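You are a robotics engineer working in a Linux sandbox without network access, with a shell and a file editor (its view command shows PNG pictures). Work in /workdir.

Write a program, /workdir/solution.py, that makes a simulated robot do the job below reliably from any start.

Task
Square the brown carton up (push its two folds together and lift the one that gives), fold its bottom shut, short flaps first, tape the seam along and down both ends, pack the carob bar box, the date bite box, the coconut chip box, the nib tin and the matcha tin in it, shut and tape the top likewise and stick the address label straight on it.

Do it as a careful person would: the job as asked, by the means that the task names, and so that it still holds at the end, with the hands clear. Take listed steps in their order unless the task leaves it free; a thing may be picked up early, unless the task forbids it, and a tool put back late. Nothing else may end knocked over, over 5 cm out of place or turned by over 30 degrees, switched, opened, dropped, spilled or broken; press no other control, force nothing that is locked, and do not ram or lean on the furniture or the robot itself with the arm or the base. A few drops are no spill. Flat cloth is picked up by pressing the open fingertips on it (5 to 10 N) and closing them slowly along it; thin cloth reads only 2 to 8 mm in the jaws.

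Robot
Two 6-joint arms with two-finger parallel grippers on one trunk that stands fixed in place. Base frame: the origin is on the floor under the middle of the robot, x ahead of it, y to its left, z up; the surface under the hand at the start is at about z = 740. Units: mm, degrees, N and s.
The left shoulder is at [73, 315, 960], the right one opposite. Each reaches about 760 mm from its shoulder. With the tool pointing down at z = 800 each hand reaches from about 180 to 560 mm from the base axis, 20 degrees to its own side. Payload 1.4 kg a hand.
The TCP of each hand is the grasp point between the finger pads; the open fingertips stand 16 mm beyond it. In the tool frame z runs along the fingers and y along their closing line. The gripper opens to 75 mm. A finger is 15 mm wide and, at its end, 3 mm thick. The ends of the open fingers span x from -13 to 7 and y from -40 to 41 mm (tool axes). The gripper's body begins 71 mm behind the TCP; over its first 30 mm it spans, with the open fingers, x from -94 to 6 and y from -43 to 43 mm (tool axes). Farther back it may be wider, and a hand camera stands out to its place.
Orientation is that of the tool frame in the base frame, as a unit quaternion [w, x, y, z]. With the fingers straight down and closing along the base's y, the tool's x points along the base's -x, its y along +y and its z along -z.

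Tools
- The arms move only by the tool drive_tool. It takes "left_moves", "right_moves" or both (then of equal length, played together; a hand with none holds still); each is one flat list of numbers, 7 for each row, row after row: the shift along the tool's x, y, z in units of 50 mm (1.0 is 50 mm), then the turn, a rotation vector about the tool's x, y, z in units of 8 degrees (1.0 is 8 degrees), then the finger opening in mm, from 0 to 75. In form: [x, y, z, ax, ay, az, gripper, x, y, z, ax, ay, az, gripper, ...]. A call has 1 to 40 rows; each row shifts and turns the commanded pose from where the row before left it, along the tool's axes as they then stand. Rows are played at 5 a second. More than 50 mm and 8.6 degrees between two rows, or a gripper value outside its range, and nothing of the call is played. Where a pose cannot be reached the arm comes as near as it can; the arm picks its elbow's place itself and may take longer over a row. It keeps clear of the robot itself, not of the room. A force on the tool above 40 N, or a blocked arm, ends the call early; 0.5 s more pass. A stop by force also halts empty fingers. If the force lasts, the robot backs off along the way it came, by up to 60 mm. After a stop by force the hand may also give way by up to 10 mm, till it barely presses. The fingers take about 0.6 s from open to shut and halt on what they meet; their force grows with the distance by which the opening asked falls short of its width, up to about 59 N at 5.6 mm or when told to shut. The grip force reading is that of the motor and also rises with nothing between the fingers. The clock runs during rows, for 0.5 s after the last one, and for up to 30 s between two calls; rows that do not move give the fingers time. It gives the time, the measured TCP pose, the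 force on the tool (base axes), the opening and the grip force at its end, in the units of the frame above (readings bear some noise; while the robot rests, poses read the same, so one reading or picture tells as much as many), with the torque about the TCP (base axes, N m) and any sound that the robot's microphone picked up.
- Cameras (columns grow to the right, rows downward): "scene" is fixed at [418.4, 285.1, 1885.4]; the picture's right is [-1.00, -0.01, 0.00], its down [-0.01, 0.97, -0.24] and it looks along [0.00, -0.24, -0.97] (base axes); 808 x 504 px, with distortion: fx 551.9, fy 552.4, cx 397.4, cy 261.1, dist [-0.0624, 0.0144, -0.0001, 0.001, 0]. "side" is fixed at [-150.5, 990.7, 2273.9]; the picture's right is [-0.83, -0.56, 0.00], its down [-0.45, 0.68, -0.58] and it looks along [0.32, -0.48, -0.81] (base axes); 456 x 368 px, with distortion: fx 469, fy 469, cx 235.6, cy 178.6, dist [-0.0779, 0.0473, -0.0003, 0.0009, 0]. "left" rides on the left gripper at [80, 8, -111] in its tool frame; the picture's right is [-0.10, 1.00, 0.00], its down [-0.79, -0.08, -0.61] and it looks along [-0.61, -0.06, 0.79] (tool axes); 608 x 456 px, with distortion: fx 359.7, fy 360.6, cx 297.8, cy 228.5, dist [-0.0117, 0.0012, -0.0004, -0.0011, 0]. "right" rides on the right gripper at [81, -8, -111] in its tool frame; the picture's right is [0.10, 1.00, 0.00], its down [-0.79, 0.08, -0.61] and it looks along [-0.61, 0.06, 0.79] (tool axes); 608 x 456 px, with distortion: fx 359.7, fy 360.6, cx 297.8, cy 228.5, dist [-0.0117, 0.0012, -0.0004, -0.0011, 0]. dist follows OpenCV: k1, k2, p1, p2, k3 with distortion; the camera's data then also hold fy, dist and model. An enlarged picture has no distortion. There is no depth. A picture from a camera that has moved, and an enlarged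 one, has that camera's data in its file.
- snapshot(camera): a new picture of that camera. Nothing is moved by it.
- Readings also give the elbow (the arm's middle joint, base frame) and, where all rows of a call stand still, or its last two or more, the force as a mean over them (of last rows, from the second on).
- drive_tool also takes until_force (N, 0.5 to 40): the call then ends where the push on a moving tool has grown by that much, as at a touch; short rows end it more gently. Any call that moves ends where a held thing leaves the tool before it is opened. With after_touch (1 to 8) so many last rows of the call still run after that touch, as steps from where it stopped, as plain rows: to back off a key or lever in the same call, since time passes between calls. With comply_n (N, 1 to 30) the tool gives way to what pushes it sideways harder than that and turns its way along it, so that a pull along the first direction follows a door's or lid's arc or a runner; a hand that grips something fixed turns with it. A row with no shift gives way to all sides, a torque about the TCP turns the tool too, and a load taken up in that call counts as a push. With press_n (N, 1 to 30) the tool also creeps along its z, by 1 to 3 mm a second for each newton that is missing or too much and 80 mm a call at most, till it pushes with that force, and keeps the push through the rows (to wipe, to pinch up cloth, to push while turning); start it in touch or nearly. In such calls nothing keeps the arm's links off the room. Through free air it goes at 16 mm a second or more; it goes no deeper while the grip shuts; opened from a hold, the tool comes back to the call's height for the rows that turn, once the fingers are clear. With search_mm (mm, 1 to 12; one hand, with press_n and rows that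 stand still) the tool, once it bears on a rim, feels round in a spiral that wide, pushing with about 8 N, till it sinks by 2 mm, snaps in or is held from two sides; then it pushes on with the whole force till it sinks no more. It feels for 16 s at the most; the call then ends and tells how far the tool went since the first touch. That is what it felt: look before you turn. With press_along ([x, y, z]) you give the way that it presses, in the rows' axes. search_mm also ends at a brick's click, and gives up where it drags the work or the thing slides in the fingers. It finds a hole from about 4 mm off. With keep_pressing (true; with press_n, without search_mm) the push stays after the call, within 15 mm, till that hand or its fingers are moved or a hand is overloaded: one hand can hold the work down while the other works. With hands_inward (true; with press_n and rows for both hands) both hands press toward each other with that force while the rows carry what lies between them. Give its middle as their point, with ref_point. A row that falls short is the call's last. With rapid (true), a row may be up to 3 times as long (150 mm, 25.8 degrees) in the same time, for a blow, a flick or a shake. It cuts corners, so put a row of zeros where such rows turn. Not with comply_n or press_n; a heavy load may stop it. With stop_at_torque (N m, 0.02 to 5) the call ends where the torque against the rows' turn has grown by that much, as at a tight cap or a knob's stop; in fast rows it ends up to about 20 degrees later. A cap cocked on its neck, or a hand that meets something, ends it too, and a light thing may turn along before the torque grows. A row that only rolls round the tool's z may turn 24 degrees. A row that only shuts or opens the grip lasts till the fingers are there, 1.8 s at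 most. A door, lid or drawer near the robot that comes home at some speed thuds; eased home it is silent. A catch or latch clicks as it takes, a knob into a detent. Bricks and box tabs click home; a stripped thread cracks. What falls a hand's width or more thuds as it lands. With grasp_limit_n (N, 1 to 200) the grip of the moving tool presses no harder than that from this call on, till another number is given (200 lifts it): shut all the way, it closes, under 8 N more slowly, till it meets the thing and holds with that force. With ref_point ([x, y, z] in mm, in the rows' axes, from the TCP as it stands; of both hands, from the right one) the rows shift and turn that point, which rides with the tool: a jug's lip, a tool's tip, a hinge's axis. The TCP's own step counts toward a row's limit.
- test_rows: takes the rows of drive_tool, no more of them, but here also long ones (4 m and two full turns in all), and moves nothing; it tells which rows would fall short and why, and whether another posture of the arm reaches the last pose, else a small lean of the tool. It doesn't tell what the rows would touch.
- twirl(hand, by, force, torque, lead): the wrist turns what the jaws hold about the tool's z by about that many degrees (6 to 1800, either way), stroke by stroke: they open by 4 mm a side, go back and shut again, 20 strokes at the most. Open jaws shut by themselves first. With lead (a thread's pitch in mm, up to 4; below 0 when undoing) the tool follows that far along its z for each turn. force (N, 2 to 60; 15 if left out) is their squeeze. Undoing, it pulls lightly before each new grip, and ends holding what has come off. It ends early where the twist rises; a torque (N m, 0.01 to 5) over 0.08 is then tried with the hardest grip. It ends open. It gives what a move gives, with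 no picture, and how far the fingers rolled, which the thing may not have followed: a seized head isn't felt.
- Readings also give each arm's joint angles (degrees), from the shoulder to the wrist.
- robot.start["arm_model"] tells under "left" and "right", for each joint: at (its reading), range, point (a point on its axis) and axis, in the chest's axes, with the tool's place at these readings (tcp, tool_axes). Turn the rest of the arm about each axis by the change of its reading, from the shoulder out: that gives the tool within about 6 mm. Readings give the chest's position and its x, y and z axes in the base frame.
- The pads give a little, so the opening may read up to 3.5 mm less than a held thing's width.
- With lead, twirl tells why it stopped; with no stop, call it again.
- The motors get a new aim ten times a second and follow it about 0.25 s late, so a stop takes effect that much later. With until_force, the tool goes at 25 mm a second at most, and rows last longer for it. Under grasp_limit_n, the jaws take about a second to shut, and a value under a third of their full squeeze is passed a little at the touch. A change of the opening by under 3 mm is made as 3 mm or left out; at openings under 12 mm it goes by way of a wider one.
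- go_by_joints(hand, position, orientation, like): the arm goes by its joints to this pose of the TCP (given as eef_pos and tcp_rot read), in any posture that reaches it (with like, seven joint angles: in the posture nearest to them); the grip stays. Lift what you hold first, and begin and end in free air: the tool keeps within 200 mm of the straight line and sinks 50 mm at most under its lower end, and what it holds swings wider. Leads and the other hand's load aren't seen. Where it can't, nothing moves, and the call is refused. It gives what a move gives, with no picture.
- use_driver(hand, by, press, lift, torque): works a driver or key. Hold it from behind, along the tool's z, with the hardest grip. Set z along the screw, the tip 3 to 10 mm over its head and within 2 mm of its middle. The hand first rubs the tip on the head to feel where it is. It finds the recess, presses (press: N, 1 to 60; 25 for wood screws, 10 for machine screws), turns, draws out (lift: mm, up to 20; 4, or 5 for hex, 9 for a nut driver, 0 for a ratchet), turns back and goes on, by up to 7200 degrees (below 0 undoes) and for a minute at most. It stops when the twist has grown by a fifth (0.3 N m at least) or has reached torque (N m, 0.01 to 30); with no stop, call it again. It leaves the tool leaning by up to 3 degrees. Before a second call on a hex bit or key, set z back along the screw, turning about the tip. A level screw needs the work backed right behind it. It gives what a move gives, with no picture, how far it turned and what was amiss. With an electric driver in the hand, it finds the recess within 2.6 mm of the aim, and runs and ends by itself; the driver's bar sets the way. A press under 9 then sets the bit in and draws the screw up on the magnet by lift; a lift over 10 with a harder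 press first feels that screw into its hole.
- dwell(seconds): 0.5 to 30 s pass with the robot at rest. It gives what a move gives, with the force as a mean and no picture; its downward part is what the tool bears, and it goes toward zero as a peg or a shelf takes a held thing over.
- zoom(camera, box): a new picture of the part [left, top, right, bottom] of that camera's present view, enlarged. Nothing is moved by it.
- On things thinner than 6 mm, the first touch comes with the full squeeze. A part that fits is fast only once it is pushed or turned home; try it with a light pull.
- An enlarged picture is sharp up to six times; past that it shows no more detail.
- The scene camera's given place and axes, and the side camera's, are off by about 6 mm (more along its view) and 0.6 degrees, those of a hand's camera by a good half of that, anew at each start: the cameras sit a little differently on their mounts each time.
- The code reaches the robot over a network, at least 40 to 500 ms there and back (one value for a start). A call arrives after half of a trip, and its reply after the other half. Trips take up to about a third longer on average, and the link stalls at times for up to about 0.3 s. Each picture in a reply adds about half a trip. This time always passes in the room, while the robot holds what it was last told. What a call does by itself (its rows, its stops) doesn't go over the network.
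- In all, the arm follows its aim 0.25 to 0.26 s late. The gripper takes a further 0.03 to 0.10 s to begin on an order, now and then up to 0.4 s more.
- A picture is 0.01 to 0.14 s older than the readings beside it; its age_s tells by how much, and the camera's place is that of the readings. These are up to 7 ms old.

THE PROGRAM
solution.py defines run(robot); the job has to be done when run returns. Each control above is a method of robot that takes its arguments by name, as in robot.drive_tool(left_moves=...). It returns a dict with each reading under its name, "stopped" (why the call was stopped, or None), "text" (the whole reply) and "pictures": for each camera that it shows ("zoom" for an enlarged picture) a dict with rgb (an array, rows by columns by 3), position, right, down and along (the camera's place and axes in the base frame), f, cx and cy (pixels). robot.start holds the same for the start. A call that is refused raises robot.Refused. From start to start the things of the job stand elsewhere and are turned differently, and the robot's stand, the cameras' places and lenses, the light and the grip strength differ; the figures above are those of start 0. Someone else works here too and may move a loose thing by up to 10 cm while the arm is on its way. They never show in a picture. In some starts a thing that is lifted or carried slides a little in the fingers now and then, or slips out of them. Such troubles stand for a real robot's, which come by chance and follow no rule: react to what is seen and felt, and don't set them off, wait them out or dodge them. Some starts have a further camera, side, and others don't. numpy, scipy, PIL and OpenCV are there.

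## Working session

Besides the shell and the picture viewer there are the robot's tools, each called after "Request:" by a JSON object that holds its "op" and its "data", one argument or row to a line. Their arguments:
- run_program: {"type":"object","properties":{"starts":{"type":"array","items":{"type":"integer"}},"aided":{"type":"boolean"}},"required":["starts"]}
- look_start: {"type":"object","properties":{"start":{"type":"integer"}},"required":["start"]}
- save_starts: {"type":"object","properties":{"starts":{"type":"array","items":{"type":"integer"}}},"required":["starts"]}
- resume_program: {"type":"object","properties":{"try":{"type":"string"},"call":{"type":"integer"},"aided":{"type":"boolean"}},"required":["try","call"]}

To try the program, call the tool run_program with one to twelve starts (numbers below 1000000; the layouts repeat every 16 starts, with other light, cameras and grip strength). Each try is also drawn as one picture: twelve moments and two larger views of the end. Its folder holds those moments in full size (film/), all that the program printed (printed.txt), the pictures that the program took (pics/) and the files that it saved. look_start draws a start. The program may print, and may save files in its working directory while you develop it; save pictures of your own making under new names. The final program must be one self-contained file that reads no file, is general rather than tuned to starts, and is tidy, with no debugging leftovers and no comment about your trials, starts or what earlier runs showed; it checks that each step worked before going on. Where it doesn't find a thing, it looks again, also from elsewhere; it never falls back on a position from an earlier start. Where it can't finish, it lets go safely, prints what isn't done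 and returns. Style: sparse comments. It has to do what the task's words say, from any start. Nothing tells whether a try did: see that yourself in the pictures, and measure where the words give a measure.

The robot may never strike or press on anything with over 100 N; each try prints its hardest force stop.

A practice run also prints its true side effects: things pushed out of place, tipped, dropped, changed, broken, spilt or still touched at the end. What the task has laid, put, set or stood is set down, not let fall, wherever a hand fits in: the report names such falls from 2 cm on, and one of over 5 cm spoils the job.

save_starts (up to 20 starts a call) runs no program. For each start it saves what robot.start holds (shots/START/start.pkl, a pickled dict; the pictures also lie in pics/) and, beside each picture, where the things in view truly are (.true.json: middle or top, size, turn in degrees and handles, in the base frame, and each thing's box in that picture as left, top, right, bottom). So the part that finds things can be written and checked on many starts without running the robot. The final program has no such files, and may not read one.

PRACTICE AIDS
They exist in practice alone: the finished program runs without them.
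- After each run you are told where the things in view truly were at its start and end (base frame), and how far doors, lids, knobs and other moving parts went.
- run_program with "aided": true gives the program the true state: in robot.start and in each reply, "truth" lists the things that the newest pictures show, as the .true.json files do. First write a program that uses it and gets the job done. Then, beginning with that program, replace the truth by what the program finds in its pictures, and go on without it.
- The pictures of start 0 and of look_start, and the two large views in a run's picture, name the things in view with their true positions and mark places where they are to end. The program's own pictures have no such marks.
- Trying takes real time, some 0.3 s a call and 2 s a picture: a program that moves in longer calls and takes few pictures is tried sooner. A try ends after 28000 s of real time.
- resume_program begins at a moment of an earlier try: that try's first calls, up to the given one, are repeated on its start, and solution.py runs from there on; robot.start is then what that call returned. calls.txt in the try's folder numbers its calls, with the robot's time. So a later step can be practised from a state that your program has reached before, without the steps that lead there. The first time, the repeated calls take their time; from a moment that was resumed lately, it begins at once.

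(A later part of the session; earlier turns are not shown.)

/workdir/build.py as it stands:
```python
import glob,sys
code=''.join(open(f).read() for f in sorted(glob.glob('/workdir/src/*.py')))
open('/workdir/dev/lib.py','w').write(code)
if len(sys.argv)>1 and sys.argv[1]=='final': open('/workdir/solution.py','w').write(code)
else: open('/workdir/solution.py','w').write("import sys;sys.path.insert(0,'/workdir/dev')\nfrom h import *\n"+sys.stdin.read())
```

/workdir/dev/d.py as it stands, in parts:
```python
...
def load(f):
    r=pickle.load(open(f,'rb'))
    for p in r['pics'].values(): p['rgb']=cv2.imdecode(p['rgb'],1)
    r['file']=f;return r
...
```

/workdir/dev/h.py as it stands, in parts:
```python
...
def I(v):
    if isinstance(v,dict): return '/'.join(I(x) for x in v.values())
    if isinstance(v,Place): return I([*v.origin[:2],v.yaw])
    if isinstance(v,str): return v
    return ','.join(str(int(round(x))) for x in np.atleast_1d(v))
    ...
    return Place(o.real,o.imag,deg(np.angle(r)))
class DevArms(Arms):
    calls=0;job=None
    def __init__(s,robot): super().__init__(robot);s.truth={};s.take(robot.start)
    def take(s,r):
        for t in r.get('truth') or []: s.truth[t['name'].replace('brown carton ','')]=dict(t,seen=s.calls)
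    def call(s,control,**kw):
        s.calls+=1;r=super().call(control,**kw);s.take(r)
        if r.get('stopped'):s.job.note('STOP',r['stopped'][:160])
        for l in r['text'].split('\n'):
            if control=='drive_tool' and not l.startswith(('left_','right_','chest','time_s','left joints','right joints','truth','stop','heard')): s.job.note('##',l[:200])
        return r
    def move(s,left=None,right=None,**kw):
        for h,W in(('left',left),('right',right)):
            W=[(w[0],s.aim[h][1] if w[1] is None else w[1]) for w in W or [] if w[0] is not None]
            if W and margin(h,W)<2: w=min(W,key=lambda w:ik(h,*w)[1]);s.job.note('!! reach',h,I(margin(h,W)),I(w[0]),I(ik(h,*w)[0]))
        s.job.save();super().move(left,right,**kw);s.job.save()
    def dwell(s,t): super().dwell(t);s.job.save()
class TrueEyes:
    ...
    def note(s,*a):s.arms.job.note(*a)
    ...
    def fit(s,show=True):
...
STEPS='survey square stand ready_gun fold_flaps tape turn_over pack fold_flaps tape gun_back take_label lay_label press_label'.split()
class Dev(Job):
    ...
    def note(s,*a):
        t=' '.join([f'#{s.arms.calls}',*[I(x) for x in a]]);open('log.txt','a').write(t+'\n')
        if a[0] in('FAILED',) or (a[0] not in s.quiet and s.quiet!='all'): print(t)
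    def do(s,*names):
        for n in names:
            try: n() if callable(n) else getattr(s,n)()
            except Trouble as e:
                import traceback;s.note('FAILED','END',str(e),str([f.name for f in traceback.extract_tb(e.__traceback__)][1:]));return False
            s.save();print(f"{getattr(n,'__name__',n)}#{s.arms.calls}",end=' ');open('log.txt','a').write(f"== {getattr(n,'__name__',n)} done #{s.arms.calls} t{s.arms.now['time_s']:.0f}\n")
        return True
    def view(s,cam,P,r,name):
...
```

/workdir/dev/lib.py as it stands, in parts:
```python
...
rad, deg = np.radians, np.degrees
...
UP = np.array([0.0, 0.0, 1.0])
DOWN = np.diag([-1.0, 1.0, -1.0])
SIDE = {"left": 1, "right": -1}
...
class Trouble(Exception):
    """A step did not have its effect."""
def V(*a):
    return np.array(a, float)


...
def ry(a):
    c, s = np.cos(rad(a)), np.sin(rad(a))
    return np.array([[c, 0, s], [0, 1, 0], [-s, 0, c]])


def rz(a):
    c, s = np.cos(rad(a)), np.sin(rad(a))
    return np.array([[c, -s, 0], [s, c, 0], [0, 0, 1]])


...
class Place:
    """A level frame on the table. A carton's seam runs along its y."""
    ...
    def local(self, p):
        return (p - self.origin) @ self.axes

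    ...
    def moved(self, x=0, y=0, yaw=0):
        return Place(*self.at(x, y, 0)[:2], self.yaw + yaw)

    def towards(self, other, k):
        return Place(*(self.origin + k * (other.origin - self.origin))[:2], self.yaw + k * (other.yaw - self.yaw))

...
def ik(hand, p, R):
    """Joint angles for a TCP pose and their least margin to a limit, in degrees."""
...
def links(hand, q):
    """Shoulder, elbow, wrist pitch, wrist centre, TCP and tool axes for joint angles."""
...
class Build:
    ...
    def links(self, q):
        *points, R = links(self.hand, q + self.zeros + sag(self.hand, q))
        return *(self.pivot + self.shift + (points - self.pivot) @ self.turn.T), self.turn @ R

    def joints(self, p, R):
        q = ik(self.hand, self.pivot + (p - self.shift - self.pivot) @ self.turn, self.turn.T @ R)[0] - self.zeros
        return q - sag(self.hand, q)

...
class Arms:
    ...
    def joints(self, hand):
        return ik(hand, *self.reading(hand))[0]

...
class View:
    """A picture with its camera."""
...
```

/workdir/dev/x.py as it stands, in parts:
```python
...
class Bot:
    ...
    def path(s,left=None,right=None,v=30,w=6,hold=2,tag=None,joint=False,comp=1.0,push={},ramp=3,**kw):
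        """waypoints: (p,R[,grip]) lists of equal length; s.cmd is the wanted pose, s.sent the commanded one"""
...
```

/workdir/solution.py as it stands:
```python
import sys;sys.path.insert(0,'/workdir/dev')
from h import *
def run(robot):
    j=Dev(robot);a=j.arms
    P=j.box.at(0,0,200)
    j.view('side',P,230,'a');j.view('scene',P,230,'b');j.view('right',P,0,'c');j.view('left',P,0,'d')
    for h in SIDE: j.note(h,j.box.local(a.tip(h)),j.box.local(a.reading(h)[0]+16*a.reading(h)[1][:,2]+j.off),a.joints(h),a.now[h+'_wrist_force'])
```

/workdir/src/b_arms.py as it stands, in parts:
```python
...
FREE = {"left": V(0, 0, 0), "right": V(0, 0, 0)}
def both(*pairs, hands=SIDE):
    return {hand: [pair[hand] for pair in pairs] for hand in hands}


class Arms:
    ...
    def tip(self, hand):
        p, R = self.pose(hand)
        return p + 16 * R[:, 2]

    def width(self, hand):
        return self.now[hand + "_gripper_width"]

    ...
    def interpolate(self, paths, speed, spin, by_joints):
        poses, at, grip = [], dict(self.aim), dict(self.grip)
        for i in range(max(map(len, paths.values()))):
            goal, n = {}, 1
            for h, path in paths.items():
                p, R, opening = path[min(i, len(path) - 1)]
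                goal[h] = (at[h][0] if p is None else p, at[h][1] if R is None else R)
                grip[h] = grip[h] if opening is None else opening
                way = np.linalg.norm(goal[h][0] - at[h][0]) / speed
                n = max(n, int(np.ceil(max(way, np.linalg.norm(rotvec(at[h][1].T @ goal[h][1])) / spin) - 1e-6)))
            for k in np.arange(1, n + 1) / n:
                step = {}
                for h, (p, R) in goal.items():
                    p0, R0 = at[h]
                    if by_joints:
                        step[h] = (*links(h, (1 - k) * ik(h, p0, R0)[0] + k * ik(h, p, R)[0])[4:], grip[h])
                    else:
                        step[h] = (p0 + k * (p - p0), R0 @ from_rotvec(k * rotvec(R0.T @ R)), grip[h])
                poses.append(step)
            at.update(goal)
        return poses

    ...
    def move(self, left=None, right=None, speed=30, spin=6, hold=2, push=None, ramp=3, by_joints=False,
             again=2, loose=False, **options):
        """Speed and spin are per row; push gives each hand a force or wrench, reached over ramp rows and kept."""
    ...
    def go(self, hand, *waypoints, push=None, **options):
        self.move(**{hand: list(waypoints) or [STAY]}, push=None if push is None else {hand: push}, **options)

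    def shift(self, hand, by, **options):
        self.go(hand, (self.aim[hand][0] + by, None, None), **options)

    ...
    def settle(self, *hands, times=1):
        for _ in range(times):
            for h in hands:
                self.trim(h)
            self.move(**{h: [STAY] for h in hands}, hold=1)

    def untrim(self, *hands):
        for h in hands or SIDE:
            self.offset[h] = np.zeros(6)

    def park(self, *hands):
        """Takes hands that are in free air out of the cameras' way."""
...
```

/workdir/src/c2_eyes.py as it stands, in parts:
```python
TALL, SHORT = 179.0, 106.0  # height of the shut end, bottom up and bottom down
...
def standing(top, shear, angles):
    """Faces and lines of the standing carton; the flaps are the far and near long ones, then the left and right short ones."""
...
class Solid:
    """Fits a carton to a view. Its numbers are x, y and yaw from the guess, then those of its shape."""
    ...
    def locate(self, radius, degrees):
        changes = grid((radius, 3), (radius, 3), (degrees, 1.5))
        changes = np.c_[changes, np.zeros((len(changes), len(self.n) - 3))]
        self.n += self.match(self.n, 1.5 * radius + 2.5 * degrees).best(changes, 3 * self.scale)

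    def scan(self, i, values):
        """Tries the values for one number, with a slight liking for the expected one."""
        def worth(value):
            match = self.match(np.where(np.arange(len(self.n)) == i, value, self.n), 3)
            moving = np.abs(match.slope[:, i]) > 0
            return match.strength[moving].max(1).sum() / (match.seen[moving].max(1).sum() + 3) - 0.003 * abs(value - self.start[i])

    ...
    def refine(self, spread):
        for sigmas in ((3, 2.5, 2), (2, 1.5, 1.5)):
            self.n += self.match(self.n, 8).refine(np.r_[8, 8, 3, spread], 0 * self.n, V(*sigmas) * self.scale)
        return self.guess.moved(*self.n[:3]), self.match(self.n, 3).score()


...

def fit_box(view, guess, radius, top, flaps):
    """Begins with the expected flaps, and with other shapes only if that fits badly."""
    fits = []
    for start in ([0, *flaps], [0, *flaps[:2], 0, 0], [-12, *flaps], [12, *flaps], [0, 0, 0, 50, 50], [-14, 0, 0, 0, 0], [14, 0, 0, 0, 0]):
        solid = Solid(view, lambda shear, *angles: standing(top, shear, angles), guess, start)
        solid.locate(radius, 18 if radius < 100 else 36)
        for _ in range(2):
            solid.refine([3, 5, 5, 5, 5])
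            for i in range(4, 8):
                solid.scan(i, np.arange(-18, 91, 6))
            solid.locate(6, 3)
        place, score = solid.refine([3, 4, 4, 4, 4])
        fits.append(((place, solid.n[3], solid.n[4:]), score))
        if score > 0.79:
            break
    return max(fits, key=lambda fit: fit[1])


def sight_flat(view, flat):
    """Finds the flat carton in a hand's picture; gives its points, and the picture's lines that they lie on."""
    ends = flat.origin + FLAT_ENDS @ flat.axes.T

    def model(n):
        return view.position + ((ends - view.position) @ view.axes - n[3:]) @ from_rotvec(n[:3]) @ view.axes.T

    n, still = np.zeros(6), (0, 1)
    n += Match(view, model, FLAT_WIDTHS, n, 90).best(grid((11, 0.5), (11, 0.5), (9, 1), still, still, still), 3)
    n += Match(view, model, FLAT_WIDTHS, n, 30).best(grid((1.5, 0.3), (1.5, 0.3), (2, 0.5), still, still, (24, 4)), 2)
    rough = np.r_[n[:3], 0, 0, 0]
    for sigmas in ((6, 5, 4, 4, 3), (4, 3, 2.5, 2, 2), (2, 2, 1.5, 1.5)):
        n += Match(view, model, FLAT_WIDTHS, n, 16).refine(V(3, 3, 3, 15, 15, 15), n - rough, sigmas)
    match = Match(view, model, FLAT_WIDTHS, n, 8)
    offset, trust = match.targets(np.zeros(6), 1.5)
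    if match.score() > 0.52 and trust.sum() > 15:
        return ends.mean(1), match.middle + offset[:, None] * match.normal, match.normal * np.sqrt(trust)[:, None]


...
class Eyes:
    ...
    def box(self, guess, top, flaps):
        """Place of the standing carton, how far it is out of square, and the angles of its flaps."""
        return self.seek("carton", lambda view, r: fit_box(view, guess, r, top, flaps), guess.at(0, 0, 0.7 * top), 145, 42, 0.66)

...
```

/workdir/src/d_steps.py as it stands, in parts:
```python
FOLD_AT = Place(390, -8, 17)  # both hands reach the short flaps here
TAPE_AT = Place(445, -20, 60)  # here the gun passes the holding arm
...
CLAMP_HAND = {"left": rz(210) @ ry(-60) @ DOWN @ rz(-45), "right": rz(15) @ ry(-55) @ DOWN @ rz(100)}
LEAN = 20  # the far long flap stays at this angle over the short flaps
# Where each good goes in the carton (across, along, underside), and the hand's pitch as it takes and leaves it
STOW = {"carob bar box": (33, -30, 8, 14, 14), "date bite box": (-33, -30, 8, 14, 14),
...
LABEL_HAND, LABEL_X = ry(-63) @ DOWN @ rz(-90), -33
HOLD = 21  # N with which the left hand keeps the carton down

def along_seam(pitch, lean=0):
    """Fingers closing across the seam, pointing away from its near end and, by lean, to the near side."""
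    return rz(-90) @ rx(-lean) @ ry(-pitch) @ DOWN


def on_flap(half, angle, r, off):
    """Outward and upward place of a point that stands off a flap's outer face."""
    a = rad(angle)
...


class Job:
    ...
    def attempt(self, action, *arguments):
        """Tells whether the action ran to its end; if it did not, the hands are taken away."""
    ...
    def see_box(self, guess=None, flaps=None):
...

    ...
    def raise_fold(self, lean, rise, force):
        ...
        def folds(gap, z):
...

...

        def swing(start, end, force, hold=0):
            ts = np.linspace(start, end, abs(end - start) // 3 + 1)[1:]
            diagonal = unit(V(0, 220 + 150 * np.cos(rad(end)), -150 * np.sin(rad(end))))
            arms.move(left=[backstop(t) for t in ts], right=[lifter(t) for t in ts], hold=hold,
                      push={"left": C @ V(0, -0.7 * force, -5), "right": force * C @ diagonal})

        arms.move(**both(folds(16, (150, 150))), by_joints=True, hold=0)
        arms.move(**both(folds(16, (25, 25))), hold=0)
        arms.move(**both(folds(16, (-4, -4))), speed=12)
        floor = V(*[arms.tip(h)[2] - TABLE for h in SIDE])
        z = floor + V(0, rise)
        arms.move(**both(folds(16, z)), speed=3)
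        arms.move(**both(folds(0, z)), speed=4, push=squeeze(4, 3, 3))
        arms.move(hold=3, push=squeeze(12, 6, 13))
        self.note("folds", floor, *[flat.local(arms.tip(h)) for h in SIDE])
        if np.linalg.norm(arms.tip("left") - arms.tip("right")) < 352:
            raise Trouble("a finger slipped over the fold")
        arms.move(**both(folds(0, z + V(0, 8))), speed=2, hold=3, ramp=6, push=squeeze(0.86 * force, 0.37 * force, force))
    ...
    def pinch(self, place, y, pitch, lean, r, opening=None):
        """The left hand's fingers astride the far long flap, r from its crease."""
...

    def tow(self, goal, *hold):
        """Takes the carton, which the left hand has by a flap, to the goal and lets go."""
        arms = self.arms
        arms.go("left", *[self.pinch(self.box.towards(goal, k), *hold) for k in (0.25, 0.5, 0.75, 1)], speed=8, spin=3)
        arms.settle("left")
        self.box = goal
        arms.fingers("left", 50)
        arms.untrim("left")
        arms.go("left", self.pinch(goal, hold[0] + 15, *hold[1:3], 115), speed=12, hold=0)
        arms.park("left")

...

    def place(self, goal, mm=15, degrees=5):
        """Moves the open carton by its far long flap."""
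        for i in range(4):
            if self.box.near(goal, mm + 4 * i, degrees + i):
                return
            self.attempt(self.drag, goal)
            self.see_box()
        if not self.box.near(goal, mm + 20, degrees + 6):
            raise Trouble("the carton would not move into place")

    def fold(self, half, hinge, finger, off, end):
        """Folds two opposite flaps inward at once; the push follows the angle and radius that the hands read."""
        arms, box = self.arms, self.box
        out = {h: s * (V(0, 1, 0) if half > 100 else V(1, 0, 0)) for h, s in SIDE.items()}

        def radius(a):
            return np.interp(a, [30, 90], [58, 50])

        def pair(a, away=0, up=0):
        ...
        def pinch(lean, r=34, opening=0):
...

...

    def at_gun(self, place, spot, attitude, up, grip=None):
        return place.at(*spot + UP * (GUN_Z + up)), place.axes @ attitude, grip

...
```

View /workdir/pics/m.png

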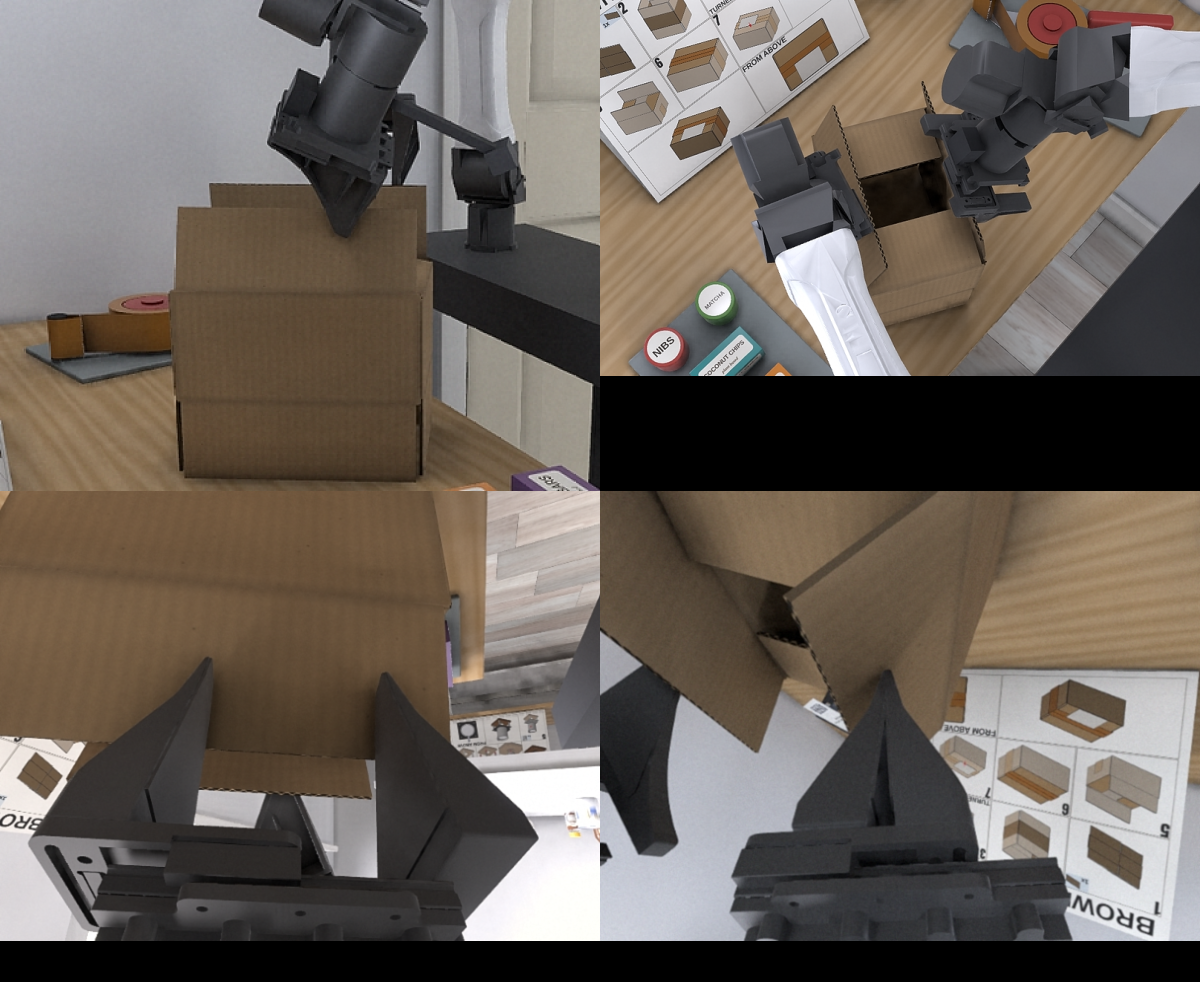

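```bash
cd /workdir && cat > dev/ed.py <<'E'
class Ed:
    def __init__(s,p): s.p='/workdir/'+p;s.s=open(s.p).read()
    def swap(s,start,end,new):
        a=s.s.index(start);b=s.s.index(end,a+1) if end else len(s.s);s.s=s.s[:a]+new+s.s[b:];return s
    def rep(s,a,b,n=1):
        assert s.s.count(a)==n or n==0,(s.s.count(a),a);s.s=s.s.replace(a,b);return s
    def __enter__(s): return s
    def __exit__(s,t,*a):
        if t is None: open(s.p,'w').write(s.s)
E
python - <<'E'
import sys;sys.path.insert(0,'dev')
from ed import Ed
with Ed('src/b_arms.py') as e:
    e.rep('''                        step[h] = (*links(h, (1 - k) * ik(h, p0, R0)[0] + k * ik(h, p, R)[0])[4:], grip[h])
''','''                        arch = V(0, -min(1, 7 * k, 7 * (1 - k)) * min(6, np.linalg.norm(p - p0) / 40), 0, 0, 0, 0)
                        step[h] = (*links(h, (1 - k) * ik(h, p0, R0)[0] + k * ik(h, p, R)[0] + arch)[4:], grip[h])
''')
with Ed('src/c2_eyes.py') as e:
    e.rep("- 0.003 * abs(value - self.start[i])","- min(0.05, 0.003 * abs(value - self.start[i]))")
    e.swap('def fit_box(','def sight_flat(','''def fit_box(view, guess, radius, top, flaps):
    """Begins with the expected flaps, and with other shapes and turns only if that fits badly."""
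    shapes = [0, *flaps], [0, *flaps[:2], 0, 0], [0, 0, 0, 55, 55], [-12, *flaps], [12, *flaps]
    starts = [(0, shape) for shape in shapes] if radius < 100 else [(a, shape) for shape in shapes[:3] for a in (0, 36, -36, 72, -72)]
    fits = []
    for turn, shape in starts:
        solid = Solid(view, lambda shear, *angles: standing(top, shear, angles), guess.moved(yaw=turn), shape)
        solid.locate(radius, 18)
        for _ in range(2):
            solid.refine([3, 5, 5, 5, 5])
            for i in range(4, 8):
                solid.scan(i, np.arange(-18, 91, 6))
            solid.locate(6, 3)
        place, score = solid.refine([3, 4, 4, 4, 4])
        fits.append(((place, solid.n[3], solid.n[4:]), score))
        if score > 0.83:
            break
    return max(fits, key=lambda fit: fit[1])


''')
    e.rep("145, 42, 0.66)","145, 42, 0.74)")
with Ed('src/d_steps.py') as e:
    e.rep('''        arms.move(**both(folds(16, (25, 25))), hold=0)
        arms.move(**both(folds(16, (-4, -4))), speed=12)
''','''        arms.move(**both(folds(16, (22, 22))))
        arms.move(**both(folds(16, (-3, -3))), speed=4)
''')
    e.rep("LEAN = 20  # the far long flap stays at this angle over the short flaps\n","")
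    e.swap('    def tow(','    def place(','''    def take_flap(self, y, pitch, lean, r):
        arms = self.arms
        arms.go("left", self.pinch(self.box, y + 25, pitch, lean, 112, 62), by_joints=True, hold=0)
        arms.go("left", self.pinch(self.box, y, pitch, lean, r, 62 if lean < 30 else 36), speed=12)
        arms.settle("left")
        arms.fingers("left", 0, grasp_limit_n=200)
        self.note("flap", arms.width("left"))

    def tow(self, goal, *hold):
        self.arms.go("left", *[self.pinch(self.box.towards(goal, k), *hold) for k in (0.25, 0.5, 0.75, 1)], speed=8, spin=3)
        self.arms.settle("left")
        self.box = goal

    def leave_flap(self, y, pitch, lean, r):
        self.arms.fingers("left", 44)
        self.arms.untrim("left")
        self.arms.go("left", self.pinch(self.box, y + 25, pitch, lean, 112), speed=12, hold=0)

    def drag(self, goal):
        hold = (40, 35, self.flaps[0], 45) if self.flaps[2] < 40 else (70, 48, self.flaps[0], 45)
        self.take_flap(*hold)
        self.tow(goal, *hold)
        self.leave_flap(*hold)
        self.arms.park("left")

''')
    e.swap('    def fold(','    def at_gun(','''    def fold(self, fingers, half, hinge, end, start=0, brace=0):
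        """Folds flaps inward under the given fingers, with a push that follows the angle and radius that they read.

        The other hand, if one folds alone, holds against it and presses down by brace. Gives the way back.
        """
        arms, box = self.arms, self.box
        out = {h: SIDE[h] * (V(0, 1, 0) if half > 100 else V(1, 0, 0)) for h in fingers}

        def radius(a):
            return np.interp(a, [30, 90], [58, 50])

        def tips(a, away=0, up=0):
            x, z = on_flap(half, a, radius(a), PAD)
            return {h: box.tip(*spot + out[h] * (x + away) + UP * (hinge + z + up), attitude, grip)
                    for h, (spot, attitude, grip) in fingers.items()}

        arms.move(**both(tips(start, 22, 50), hands=fingers), by_joints=True, hold=0)
        arms.move(**both(tips(start, 22), hands=fingers), speed=10)
        arms.settle(*fingers)
        arms.move(**both(tips(start), hands=fingers), speed=10)
        force, angle, stalled = {h: V(2, 0) for h in fingers}, dict.fromkeys(fingers, start), 0
        while min(angle.values()) < end and stalled < 5:
            least = min(angle.values())
            goal = min(least + 14, end + 6)
            c, s = np.cos(rad(goal - 6)), np.sin(rad(goal - 6))
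            push = {h: box.axes @ (f[0] * (-c * out[h] - s * UP) + f[1] * (c * UP - s * out[h])) for h, f in force.items()}
            push.update({h: -sum(push.values()) * V(1, 1, 0) - brace * UP for h in SIDE if h not in fingers})
            arms.move(**both(tips(goal), hands=fingers), speed=8, hold=1, ramp=2, push=push)
            for h in fingers:
                p = box.local(arms.tip(h)) - fingers[h][0]
                x, z = half - p @ out[h], p[2] - hinge
                r = np.hypot(x, z)
                angle[h] = deg(np.arctan2(x, z) + np.arcsin(min(1, PAD / r)))
                force[h] = np.clip(force[h] + V((goal - angle[h] - 3) * 0.22, (radius(angle[h]) - r) * 0.2), [1, -5], [17, 6])
            self.note("fold", goal, angle, force)
            stalled = stalled + 1 if min(angle.values()) < least + 1.5 else 0
        return both(tips(end - 20, 0, 4), tips(45, 10, 20), tips(20, 10, 55), hands=fingers)

    def leave_folds(self, way_back):
        self.arms.untrim()
        self.arms.move(**way_back, speed=15, hold=0, push=FREE)
        self.arms.park()

    def fold_short(self):
        fingers = {h: (V(10, 0, 0), rz(90 - 90 * s) @ along_seam(27, -12 * s), 0) for h, s in SIDE.items()}
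        self.leave_folds(self.fold(fingers, 111.7, self.top - 5.7, 98))

    def trap_short(self):
        """Presses the short flaps flat and, as they would spring back, bends the far long flap over their edges."""
        arms, box = self.arms, self.box

        def bridge(z):
            return box.tip(-18, 59, self.top + z, rz(6) @ along_seam(-44), 0)

        arms.go("right", bridge(105), by_joints=True, hold=0)
        arms.go("right", bridge(62), speed=15)
        arms.settle("right")
        arms.go("right", bridge(-4), speed=8, push=-5 * UP, ramp=9)
        arms.settle("right")
        self.take_flap(70, 48, self.flaps[0], 34)
        arms.go("left", *[self.pinch(box, 70, 48, lean, 34) for lean in (15, 28)], spin=4)
        arms.untrim("right")
        arms.go("right", bridge(40), speed=12, hold=0, push=FREE["right"])
        arms.shift("right", box.axes @ V(-10, -50, 70), hold=0)
        arms.park("right")

    def fold_long(self):
        """One long flap is always held over the short ones; loose, they would rise and jam the other."""
        arms, (far, near) = self.arms, self.flaps[:2]
        if near < FOLDED:
            self.trap_short() if far < FOLDED else self.take_flap(70, 48, far, 34)
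            arms.go("left", *[self.pinch(self.box, 70, 48, lean, 34) for lean in (42, 56)], spin=4)
            self.tow(self.tape_at, 70, 48, 56, 34)
        way_back = self.fold({"right": (V(0, -15, 0), ry(-33) @ DOWN, 70)}, 76.7, self.top - 2, 86, max(near - 8, 0))
        arms.move(push={"left": FREE["left"], "right": -10 * UP})
        if near < FOLDED:
            arms.go("left", *[self.pinch(self.box, 70, 48, lean, 34) for lean in (36, 16)], spin=5)
            self.leave_flap(70, 48, 16, 34)
        way_back.update(self.fold({"left": (V(0, 10, 0), along_seam(27, 25), 0)}, 76.7, self.top - 2, 86, brace=10))
        self.leave_folds(way_back)

    def fold_flaps(self):
        """Folds the short flaps, then the long ones, going by what the flaps are seen to do."""
        for _ in range(7):
            long, short = self.flaps[:2], min(self.flaps[2:])
            if short < FOLDED < max(long):
                break
            if min(long) > FOLDED:
                return
            if max(long) < FOLDED:
                self.place(self.fold_at, 25, 8)
            self.attempt(self.fold_short if short < FOLDED else self.fold_long)
            self.see_box(flaps=[0, 0, 55, 55] if short < FOLDED else [48, 48, 88, 88])
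        raise Trouble("the flaps would not stay folded")

''')
    e.rep("HOLD = 21","PAD = 7  # from a fingertip's middle to what it touches\nFOLDED = 33  # a flap that has been folded springs back no farther\nHOLD = 21")
E
echo | python build.py; python - <<'E'
import sys;sys.path.insert(0,'/workdir/dev')
from d import *
j=Job.__new__(Job)
for j.top in(TALL,SHORT):
  for P in(FOLD_AT,FOLD_AT.towards(TAPE_AT,.5),TAPE_AT,Place(400,-40,60)):
    print(j.top,P,[ (I(ik('left',*j.pinch(P,y,48,l,r)[:2])[1])) for y,l,r in((70,16,34),(70,56,34),(95,16,112),(95,48,112),(95,0,112))],I(ik('left',*j.pinch(P,70,48,56,34)[:2])[0]),I(ik('right',*P.tip(-25,-15,j.top,ry(-33)@DOWN)[:2])[1]),I(ik('left',*P.tip(105,10,j.top+108,along_seam(27,25))[:2])[1]))
E
sed -n 14,53p runs/101_start9/calls.txt | head -3; python - <<'E'
import re
print(open('/workdir/runs/101_start9/log.txt').read()[-900:])
E
```

```text
179.0 390,-8,17 ['58', '25', '55', '30', '36'] 39,-3,150,-35,92,-62 55 -55
179.0 418,-14,38 ['52', '33', '61', '41', '52'] 51,4,142,-29,123,-48 58 -25
179.0 445,-20,60 ['56', '31', '57', '31', '57'] 57,16,121,-5,147,-26 51 8
179.0 400,-40,60 ['53', '26', '53', '27', '56'] 65,16,119,7,152,-14 54 24
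106.0 390,-8,17 ['48', '20', '52', '18', '49'] 39,17,155,-60,92,-62 59 -32
106.0 418,-14,38 ['42', '29', '46', '30', '57'] 51,20,146,-50,123,-48 62 0
106.0 445,-20,60 ['45', '31', '52', '31', '51'] 57,28,127,-21,147,-26 66 34
106.0 400,-40,60 ['42', '26', '50', '27', '46'] 65,27,125,-9,152,-14 60 41
14 24.8 s snapshot
15 28.3 s drive_tool
16 28.4 s snapshot
3 18 31,0,79,85 0.44 err -15,64,-47 true l89 b30 f1 l83 r86
#257 MISSED carton scene 438,-154,31 -13 6,-12,34,-6 0.62 err 2,-34,-78 true l89 b30 f1 l83 r86
#258 saw carton side 514,-130,39 -14 -1,44,15,32 0.71 err 78,-9,-70 true l89 b30 f1 l83 -
#258 !! reach left -15 523,-14,1035 32,55,15,76,78,-15
#259 !! reach left -14 544,-43,975 33,63,15,69,79,-14
#268 MISSED carton scene 446,-42,48 -15 0,-8,-3,38 0.44 err -11,87,-54 true l87 b30 f0 l80 r88
#269 MISSED carton scene 455,-50,49 -8 0,1,1,48 0.52 err -2,78,-53 true l87 b30 f0 l80 r88
#270 saw carton side 414,-138,101 -7 6,35,0,-8 0.70 err -43,-8,0 true l87 b30 f0 l80 -
#270 !! reach left -18 319,-91,1034 64,54,15,106,125,72
#271 !! reach left 2 352,-78,975 60,49,37,86,125,67
#280 saw carton scene 487,-46,60 -1 11,0,60,83 0.87 err -1,-1,0 true l89 b9 f0 l66 r81
#280 FAILED END the carton would not move into place ['fold_flaps', 'place']
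```

```bash
cd /workdir && python - <<'E'
import sys;sys.path.insert(0,'dev')
from ed import Ed
with Ed('dev/h.py') as e:
    e.rep("class DevArms",'''_sight=lib.sight_flat
def sight_rec(view,flat):
    r=_sight(view,flat);a=DevArms.one
    pickle.dump(dict(flat=flat,r=r,q={h:a.joints(h) for h in SIDE},rgb=cv2.imencode('.jpg',view.rgb,[1,95])[1],open=np.packbits(view.open>0),view={k:getattr(view,k) for k in('position','axes','focal','centre','dist')}),open(f'sight_{a.calls:04d}.pkl','wb'));return r
lib.sight_flat=sight_rec
class DevArms''').rep("super().__init__(robot);s.truth={}","DevArms.one=s;super().__init__(robot);s.truth={}")
    e.rep("if a[0] in('FAILED',) or","if a[:2]==('FAILED','END') or")
    e.rep("""print(f"{getattr(n,'__name__',n)}#{s.arms.calls}",end=' ');""","")
with Ed('dev/d.py') as e:
    e.s+='''
def reload(f):
    r=pickle.load(open(f,'rb'));w=r['view'];rgb=cv2.imdecode(r['rgb'],1)
    v=View(dict(rgb=rgb,position=w['position'],right=w['axes'][:,0],down=w['axes'][:,1],along=w['axes'][:,2],f=w['focal'][0],fy=w['focal'][1],cx=w['centre'][0],cy=w['centre'][1],dist=w['dist']))
    v.open=np.unpackbits(r['open'])[:v.open.size].reshape(v.open.shape).astype(np.float32);v.clear*=v.open;return v,r
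'''
E
cat > lg.sh <<'E'
#!/bin/bash
# lg.sh run [pattern]: short log of every start of a run
for d in /workdir/runs/$1_*; do echo "--- $(basename $d)"; grep -E "${2:-FAILED|STOP|MISSED|!!|==|build}" $d/log.txt | sed -E 's/== ([a-z_]+) done (#[0-9]+) t[0-9]+/\1\2/' | cut -c1-${3:-130} | awk '/^[a-z_]+#/{printf "%s ",$0;n=1;next}{if(n)print "";n=0;print}END{if(n)print ""}'; done
E
chmod +x lg.sh; python build.py <<'E'
def run(robot):
    j=Dev(robot);j.quiet='all'
    j.do(*STEPS)
E
```

```text
(no output)
```

Request:
{"op": "run_program", "data": {
  "starts": [9,0,1,6],
  "aided": true
}}

```text
start 9: the program ran to its end; ended at 290 s after 123 calls; force stops 0; side effects: none; picture: runs/103_start9/film.png
truly, at the start (base frame, mm): brown carton middle [396.0, -24.0, 742.0], turned -99.0 degrees; carob bar box middle [319.0, 270.0, 764.0], turned -92.0 degrees; brown carton inside top [352.0, -18.0, 818.0], turned -99.0 degrees; date bite box middle [399.0, 267.0, 766.0], turned -92.0 degrees; coconut chip box middle [474.0, 265.0, 766.0], turned -92.0 degrees; nib tin middle [547.0, 308.0, 767.0], turned -92.0 degrees; matcha tin middle [544.0, 218.0, 767.0], turned -92.0 degrees; address label middle [749.0, -386.0, 815.0], turned -64.0 degrees; brown carton front bottom flap middle [308.0, -11.0, 742.0], turned to 0.0 degrees (shut 90.0, open 0.0); brown carton left bottom flap middle [317.0, 23.0, 748.0], turned to 0.0 degrees (shut 90.0, open 0.0); brown carton back bottom flap middle [285.0, -159.0, 751.0], turned to 0.0 degrees (shut 90.0, open 0.0); brown carton left wall middle [401.0, 10.0, 748.0], turned to 2.0 degrees (shut 90.0, open 0.0); brown carton back wall middle [373.0, -172.0, 751.0], turned to 178.0 degrees (shut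 90.0, open 0.0); brown carton front top flap middle [484.0, -38.0, 742.0], turned to 0.0 degrees (shut 90.0, open 0.0); brown carton left top flap middle [485.0, -3.0, 748.0], turned to 0.0 degrees (shut 90.0, open 0.0); brown carton back top flap middle [461.0, -186.0, 751.0], turned to 0.0 degrees (shut 90.0, open 0.0)
truly, at the end (base frame, mm): brown carton middle [398.0, -11.0, 742.0], turned -99.0 degrees; carob bar box middle [319.0, 270.0, 764.0], turned -92.0 degrees; brown carton inside top [354.0, -4.0, 819.0], turned -99.0 degrees; date bite box middle [399.0, 267.0, 766.0], turned -92.0 degrees; coconut chip box middle [474.0, 265.0, 766.0], turned -92.0 degrees; nib tin middle [547.0, 308.0, 767.0], turned -92.0 degrees; matcha tin middle [544.0, 218.0, 767.0], turned -92.0 degrees; address label middle [749.0, -386.0, 815.0], turned -64.0 degrees; red tape gun middle [458.0, -458.0, 777.0], turned 39.0 degrees; tape gun board middle [451.0, -445.0, 744.0], turned -77.0 degrees; brown carton right wall middle [369.0, -194.0, 744.0], turned to 2.0 degrees (shut 90.0, open 0.0); brown carton back bottom flap middle [287.0, -145.0, 751.0], turned to 0.1 degrees (shut 90.0, open 0.0); brown carton back wall middle [375.0, -159.0, 751.0], turned to 178.0 degrees (shut 90.0, open 0.0); brown carton right top flap middle [453.0, -207.0, 744.0], turned to -0.0 degrees (shut 90.0, open 0.0); brown carton back top flap middle [463.0, -172.0, 751.0], turned to 0.1 degrees (shut 90.0, open 0.0); snack board middle [429.0, 266.0, 744.0], turned -92.0 degrees
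truly, parts that move: brown carton front bottom flap turns from 90 (shut) to 0 (open) degrees: 0 at the start, 0 to 0 on the way, -0 at the end; brown carton left bottom flap turns from 90 (shut) to 0 (open) degrees: 0 at the start, 0 to 0.1 on the way, 0.1 at the end; brown carton back bottom flap turns from 90 (shut) to 0 (open) degrees: 0 at the start, 0 to 0.1 on the way, 0.1 at the end; brown carton left wall turns from 90 (shut) to 0 (open) degrees: 2 at the start, 2 to 15.8 on the way, 2 at the end; brown carton back wall turns from 90 (shut) to 0 (open) degrees: 178 at the start, 164.2 to 178 on the way, 178 at the end; brown carton front top flap turns from 90 (shut) to 0 (open) degrees: 0 at the start, 0 to 0 on the way, -0 at the end; brown carton left top flap turns from 90 (shut) to 0 (open) degrees: 0 at the start, 0 to 0.1 on the way, 0.1 at the end; brown carton back top flap turns from 90 (shut) to 0 (open) degrees: 0 at the start, 0 to 0.1 on the way, 0.1 at the end
#123 FAILED END the flaps would not stay folded ['fold_flaps']

start 0: the program ran to its end; ended at 326 s after 167 calls; force stops 0; side effects: none; picture: runs/103_start0/film.png
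truly, at the start (base frame, mm): carob bar box middle [330.0, 310.0, 764.0], turned -88.0 degrees; brown carton inside top [448.0, 59.0, 818.0], turned -115.0 degrees; date bite box middle [410.0, 313.0, 766.0], turned -88.0 degrees; coconut chip box middle [485.0, 315.0, 766.0], turned -88.0 degrees; nib tin middle [555.0, 363.0, 767.0], turned -88.0 degrees; matcha tin middle [558.0, 273.0, 767.0], turned -88.0 degrees; address label middle [726.0, -340.0, 815.0], turned -100.0 degrees; brown carton back bottom flap middle [345.0, -59.0, 751.0], turned to 0.0 degrees (shut 90.0, open 0.0); brown carton back wall middle [426.0, -96.0, 751.0], turned to 178.0 degrees (shut 90.0, open 0.0); brown carton front bottom flap middle [408.0, 77.0, 742.0], turned to 0.0 degrees (shut 90.0, open 0.0); brown carton left bottom flap middle [427.0, 107.0, 748.0], turned to 0.0 degrees (shut 90.0, open 0.0); brown carton back top flap middle [506.0, -134.0, 751.0], turned to 0.0 degrees (shut 90.0, open 0.0); brown carton left wall middle [504.0, 72.0, 748.0], turned to 2.0 degrees (shut 90.0, open 0.0); brown carton front top flap middle [569.0, 2.0, 742.0], turned to 0.0 degrees (shut 90.0, open 0.0); brown carton left top flap middle [581.0, 36.0, 748.0], turned to 0.0 degrees (shut 90.0, open 0.0); snack board middle [440.0, 314.0, 744.0], turned -88.0 degrees
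truly, at the end (base frame, mm): brown carton middle [387.0, -99.0, 866.0], turned -46.0 degrees; carob bar box middle [330.0, 310.0, 764.0], turned -88.0 degrees; brown carton inside top [442.0, -46.0, 911.0], turned -46.0 degrees; date bite box middle [410.0, 313.0, 766.0], turned -88.0 degrees; coconut chip box middle [485.0, 315.0, 766.0], turned -88.0 degrees; nib tin middle [555.0, 363.0, 767.0], turned -88.0 degrees; matcha tin middle [558.0, 273.0, 767.0], turned -88.0 degrees; address label middle [726.0, -340.0, 815.0], turned -100.0 degrees; red tape gun middle [466.0, -378.0, 777.0], turned 52.0 degrees; tape gun board middle [450.0, -347.0, 744.0], turned -104.0 degrees; brown carton front bottom flap middle [378.0, -107.0, 954.0], turned to -17.3 degrees (shut 90.0, open 0.0); brown carton right bottom flap middle [536.0, -158.0, 951.0], turned to -0.2 degrees (shut 90.0, open 0.0); snack board middle [440.0, 314.0, 744.0], turned -88.0 degrees; brown carton right wall middle [537.0, -158.0, 866.0], turned to 62.3 degrees (shut 90.0, open 0.0); brown carton front top flap middle [387.0, -99.0, 778.0], turned to 0.2 degrees (shut 90.0, open 0.0)
truly, parts that move: brown carton back bottom flap turns from 90 (shut) to 0 (open) degrees: 0 at the start, -37.3 to 20.9 on the way, -2.3 at the end; brown carton back wall turns from 90 (shut) to 0 (open) degrees: 178 at the start, 45 to 178 on the way, 127.6 at the end; brown carton front bottom flap turns from 90 (shut) to 0 (open) degrees: 0 at the start, -37.3 to 0.4 on the way, -17.3 at the end; brown carton left bottom flap turns from 90 (shut) to 0 (open) degrees: 0 at the start, 0 to 23 on the way, 9.3 at the end; brown carton back top flap turns from 90 (shut) to 0 (open) degrees: 0 at the start, 0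 to 4 on the way, 0.2 at the end; brown carton left wall turns from 90 (shut) to 0 (open) degrees: 2 at the start, 2 to 135 on the way, 52.4 at the end; brown carton front top flap turns from 90 (shut) to 0 (open) degrees: 0 at the start, -9.9 to 1.4 on the way, 0.2 at the end; brown carton left top flap turns from 90 (shut) to 0 (open) degrees: 0 at the start, 0 to 1 on the way, 1 at the end
#167 FAILED END the flaps would not stay folded ['fold_flaps']

start 1: the program ran to its end; ended at 374 s after 180 calls; force stops 0; side effects: none; picture: runs/103_start1/film.png
truly, at the start (base frame, mm): brown carton middle [408.0, 44.0, 742.0], turned -111.0 degrees; carob bar box middle [272.0, 303.0, 764.0], turned -91.0 degrees; brown carton inside top [366.0, 60.0, 818.0], turned -111.0 degrees; date bite box middle [352.0, 302.0, 766.0], turned -91.0 degrees; coconut chip box middle [427.0, 301.0, 766.0], turned -91.0 degrees; nib tin middle [499.0, 344.0, 767.0], turned -91.0 degrees; matcha tin middle [498.0, 254.0, 767.0], turned -91.0 degrees; address label middle [671.0, -341.0, 815.0], turned -76.0 degrees; brown carton back bottom flap middle [271.0, -64.0, 751.0], turned to 0.0 degrees (shut 90.0, open 0.0); brown carton back wall middle [354.0, -96.0, 751.0], turned to 178.0 degrees (shut 90.0, open 0.0); brown carton front bottom flap middle [325.0, 76.0, 742.0], turned to 0.0 degrees (shut 90.0, open 0.0); brown carton left bottom flap middle [342.0, 107.0, 748.0], turned to 0.0 degrees (shut 90.0, open 0.0); brown carton back top flap middle [437.0, -128.0, 751.0], turned to 0.0 degrees (shut 90.0, open 0.0); brown carton left wall middle [421.0, 77.0, 748.0], turned to 2.0 degrees (shut 90.0, open 0.0); brown carton front top flap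 middle [491.0, 12.0, 742.0], turned to 0.0 degrees (shut 90.0, open 0.0); brown carton left top flap middle [500.0, 46.0, 748.0], turned to 0.0 degrees (shut 90.0, open 0.0)
truly, at the end (base frame, mm): brown carton middle [369.0, 53.0, 742.0], turned -76.0 degrees; carob bar box middle [272.0, 303.0, 764.0], turned -91.0 degrees; brown carton inside top [326.0, 43.0, 818.0], turned -76.0 degrees; date bite box middle [352.0, 302.0, 766.0], turned -91.0 degrees; coconut chip box middle [427.0, 301.0, 766.0], turned -91.0 degrees; nib tin middle [499.0, 344.0, 767.0], turned -91.0 degrees; matcha tin middle [498.0, 254.0, 767.0], turned -91.0 degrees; address label middle [671.0, -341.0, 815.0], turned -76.0 degrees; red tape gun middle [391.0, -337.0, 777.0], turned 15.0 degrees; tape gun board middle [392.0, -331.0, 744.0], turned -85.0 degrees; brown carton right bottom flap middle [331.0, -147.0, 744.0], turned to -0.0 degrees (shut 90.0, open 0.0); brown carton back bottom flap middle [319.0, -114.0, 751.0], turned to 0.0 degrees (shut 90.0, open 0.0); brown carton right wall middle [414.0, -127.0, 744.0], turned to 2.0 degrees (shut 90.0, open 0.0); brown carton back wall middle [405.0, -92.0, 751.0], turned to 178.0 degrees (shut 90.0, open 0.0); brown carton right top flap middle [496.0, -106.0, 744.0], turned to -0.0 degrees (shut 90.0, open 0.0); snack board middle [382.0, 301.0, 744.0], turned -91.0 degrees
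truly, parts that move: brown carton back bottom flap turns from 90 (shut) to 0 (open) degrees: 0 at the start, 0 to 0 on the way, 0 at the end; brown carton back wall turns from 90 (shut) to 0 (open) degrees: 178 at the start, 178 to 178 on the way, 178 at the end; brown carton front bottom flap turns from 90 (shut) to 0 (open) degrees: 0 at the start, 0 to 0 on the way, 0 at the end; brown carton left bottom flap turns from 90 (shut) to 0 (open) degrees: 0 at the start, 0 to 0 on the way, 0 at the end; brown carton back top flap turns from 90 (shut) to 0 (open) degrees: 0 at the start, 0 to 0 on the way, 0 at the end; brown carton left wall turns from 90 (shut) to 0 (open) degrees: 2 at the start, 2 to 2 on the way, 2 at the end; brown carton front top flap turns from 90 (shut) to 0 (open) degrees: 0 at the start, 0 to 0 on the way, 0 at the end; brown carton left top flap turns from 90 (shut) to 0 (open) degrees: 0 at the start, 0 to 0 on the way, 0 at the end
#180 FAILED END the flat carton would not slide into place ['square', 'lay_out']

start 6: the program ran to its end; ended at 399 s after 159 calls; force stops 0; side effects: tape gun was pushed out of place; picture: runs/103_start6/film.png
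truly, at the start (base frame, mm): brown carton middle [360.0, 95.0, 742.0], turned -108.0 degrees; carob bar box middle [279.0, 341.0, 764.0], turned -89.0 degrees; brown carton inside top [318.0, 109.0, 818.0], turned -108.0 degrees; date bite box middle [359.0, 342.0, 766.0], turned -89.0 degrees; coconut chip box middle [434.0, 343.0, 766.0], turned -89.0 degrees; nib tin middle [505.0, 389.0, 767.0], turned -89.0 degrees; matcha tin middle [506.0, 299.0, 767.0], turned -89.0 degrees; address label middle [659.0, -270.0, 815.0], turned -70.0 degrees; brown carton back bottom flap middle [229.0, -19.0, 751.0], turned to 0.0 degrees (shut 90.0, open 0.0); brown carton back wall middle [313.0, -47.0, 751.0], turned to 178.0 degrees (shut 90.0, open 0.0); snack board middle [389.0, 343.0, 744.0], turned -89.0 degrees; brown carton back top flap middle [397.0, -75.0, 751.0], turned to 0.0 degrees (shut 90.0, open 0.0); brown carton front bottom flap middle [276.0, 123.0, 742.0], turned to 0.0 degrees (shut 90.0, open 0.0); brown carton left bottom flap middle [291.0, 155.0, 748.0], turned to 0.0 degrees (shut 90.0, open 0.0); brown carton left wall middle [371.0, 128.0, 748.0], turned to 2.0 degrees (shut 90.0, open 0.0); brown carton front top flap middle [445.0, 67.0, 742.0], turned to 0.0 degrees (shut 90.0, open 0.0)
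truly, at the end (base frame, mm): brown carton middle [318.0, -231.0, 887.0], turned -88.0 degrees; carob bar box middle [279.0, 341.0, 764.0], turned -89.0 degrees; brown carton inside top [387.0, -214.0, 942.0], turned -88.0 degrees; date bite box middle [359.0, 342.0, 766.0], turned -89.0 degrees; coconut chip box middle [434.0, 343.0, 766.0], turned -89.0 degrees; nib tin middle [505.0, 389.0, 767.0], turned -89.0 degrees; matcha tin middle [506.0, 299.0, 767.0], turned -89.0 degrees; address label middle [659.0, -270.0, 815.0], turned -70.0 degrees; brown carton right bottom flap middle [378.0, -343.0, 1014.0], turned to -0.4 degrees (shut 90.0, open 0.0); brown carton right wall middle [392.0, -363.0, 932.0], turned to 66.1 degrees (shut 90.0, open 0.0); brown carton front bottom flap middle [294.0, -211.0, 970.0], turned to -15.9 degrees (shut 90.0, open 0.0); snack board middle [389.0, 343.0, 744.0], turned -89.0 degrees; brown carton right top flap middle [405.0, -383.0, 851.0], turned to -0.5 degrees (shut 90.0, open 0.0); brown carton front top flap middle [333.0, -252.0, 802.0], turned to 0.5 degrees (shut 90.0, open 0.0); brown carton back bottom flap middle [446.0, -258.0, 1008.0], turned to -1.8 degrees (shut 90.0, open 0.0); brown carton back wall middle [459.0, -279.0, 923.0], turned to 113.9 degrees (shut 90.0, open 0.0)
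truly, parts that move: brown carton back bottom flap turns from 90 (shut) to 0 (open) degrees: 0 at the start, -33.2 to 19.4 on the way, -1.8 at the end; brown carton back wall turns from 90 (shut) to 0 (open) degrees: 178 at the start, 45 to 178 on the way, 113.9 at the end; brown carton back top flap turns from 90 (shut) to 0 (open) degrees: 0 at the start, 0 to 4.1 on the way, 0.7 at the end; brown carton front bottom flap turns from 90 (shut) to 0 (open) degrees: 0 at the start, -37.6 to 0.2 on the way, -15.9 at the end; brown carton left bottom flap turns from 90 (shut) to 0 (open) degrees: 0 at the start, 0 to 23.1 on the way, 9.8 at the end; brown carton left wall turns from 90 (shut) to 0 (open) degrees: 2 at the start, 2 to 135 on the way, 66.1 at the end; brown carton front top flap turns from 90 (shut) to 0 (open) degrees: 0 at the start, 0 to 0.5 on the way, 0.5 at the end; brown carton left top flap turns from 90 (shut) to 0 (open) degrees: 0 at the start, 0 to 2.4 on the way, 1.1 at the end
#159 FAILED END the carton was not found ['fold_flaps', 'see_box', 'box', 'seek']
```

```bash
cd /workdir && ./lg.sh 103
```

```text
--- 103_start0
#30 build left 10 6,7,4,9,6,6,8,7,13,8 0,-1,0,-3,0,1,2,9,-1,0,-2,0,5,-5,0,0,0,0
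#53 build right 10 11,5,6,4,23,13,7,11,5,8 0,0,1,-1,-2,-1,15,7,0,1,-2,0,0,2,1,0,0,0
survey#70 square#113 stand#125 ready_gun#141 
#166 MISSED carton scene 400,-31,0 -14 1,7,55,54 0.66 err -47,13,-46 true l52 b-2 f-17 l9 r0 8,31,-95
#167 FAILED END the flaps would not stay folded ['fold_flaps']
--- 103_start1
#30 build left 10 10,10,11,10,7,6,23,13,13,9 0,-1,2,2,1,5,15,9,2,0,-2,0,0,-1,-4,0,0,0
#53 build right 10 13,7,7,7,7,7,8,7,12,7 0,-1,1,-2,-3,0,-5,6,-1,0,-2,0,-5,-1,6,0,0,0
survey#70 
#180 FAILED END the flat carton would not slide into place ['square', 'lay_out']
--- 103_start6
#29 build left 10 16,8,6,6,8,11,8,8,9,6 0,0,1,0,-1,-5,-2,6,3,0,-1,0,2,-1,-2,0,0,0
#52 build right 10 14,11,5,12,8,7,10,15,8,5 0,-2,1,3,0,-2,9,14,-1,0,-1,0,-1,-1,0,0,0,0
survey#69 square#101 stand#113 ready_gun#129 
#153 MISSED carton scene 372,-47,-3 -3 5,-20,52,16 0.57 err 2,138,-8 true l56 b-2 f-16 l10 r0 18,7,-98
#154 MISSED carton scene 399,-71,-3 0 6,-7,91,31 0.67 err 7,173,8 true - b-2 f-16 - r0 18,-21,-96
#155 MISSED carton side 428,-88,-4 2 66,0,91,-12 0.62 err 36,156,6 true - b-2 f-16 - r0 18,-21,-96
#159 MISSED carton hand 501,-77,-80 -1 16,91,92,90 0.61 err 118,167,-76 true l66 b-2 f-16 l10 r0 17,-22,-96
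#159 FAILED END the carton was not found ['fold_flaps', 'see_box', 'box', 'seek']
--- 103_start9
#30 build left 8 9,9,7,9,9,9,8,10 0,-1,0,2,2,1,24,-7,-7,-1,-2,0,3,2,-6,0,0,0
#53 build right 6 6,5,7,7,7,15 -1,-2,1,0,-1,-2,21,5,2,1,0,0,-2,0,1,0,0,0
survey#70 
#91 MISSED opened carton scene 414,-18,-10 90 0.44 err 4,59,-14 true l2 b0 f0 l0 -
#92 MISSED opened carton scene 462,-25,-11 90 0.47 err 61,60,-2 true - b0 - - -
square#93 
#105 MISSED carton scene 382,-10,4 -10 2,-19,-6,54 0.45 err -22,63,13 true l2 b0 f0 l0 - 99,-15,0
#106 MISSED carton scene 403,19,80 0 0,59,-22,43 0.63 err 2,105,89 true - b0 - - - 99,-15,0
stand#107 ready_gun#123 
#123 FAILED END the flaps would not stay folded ['fold_flaps']
```

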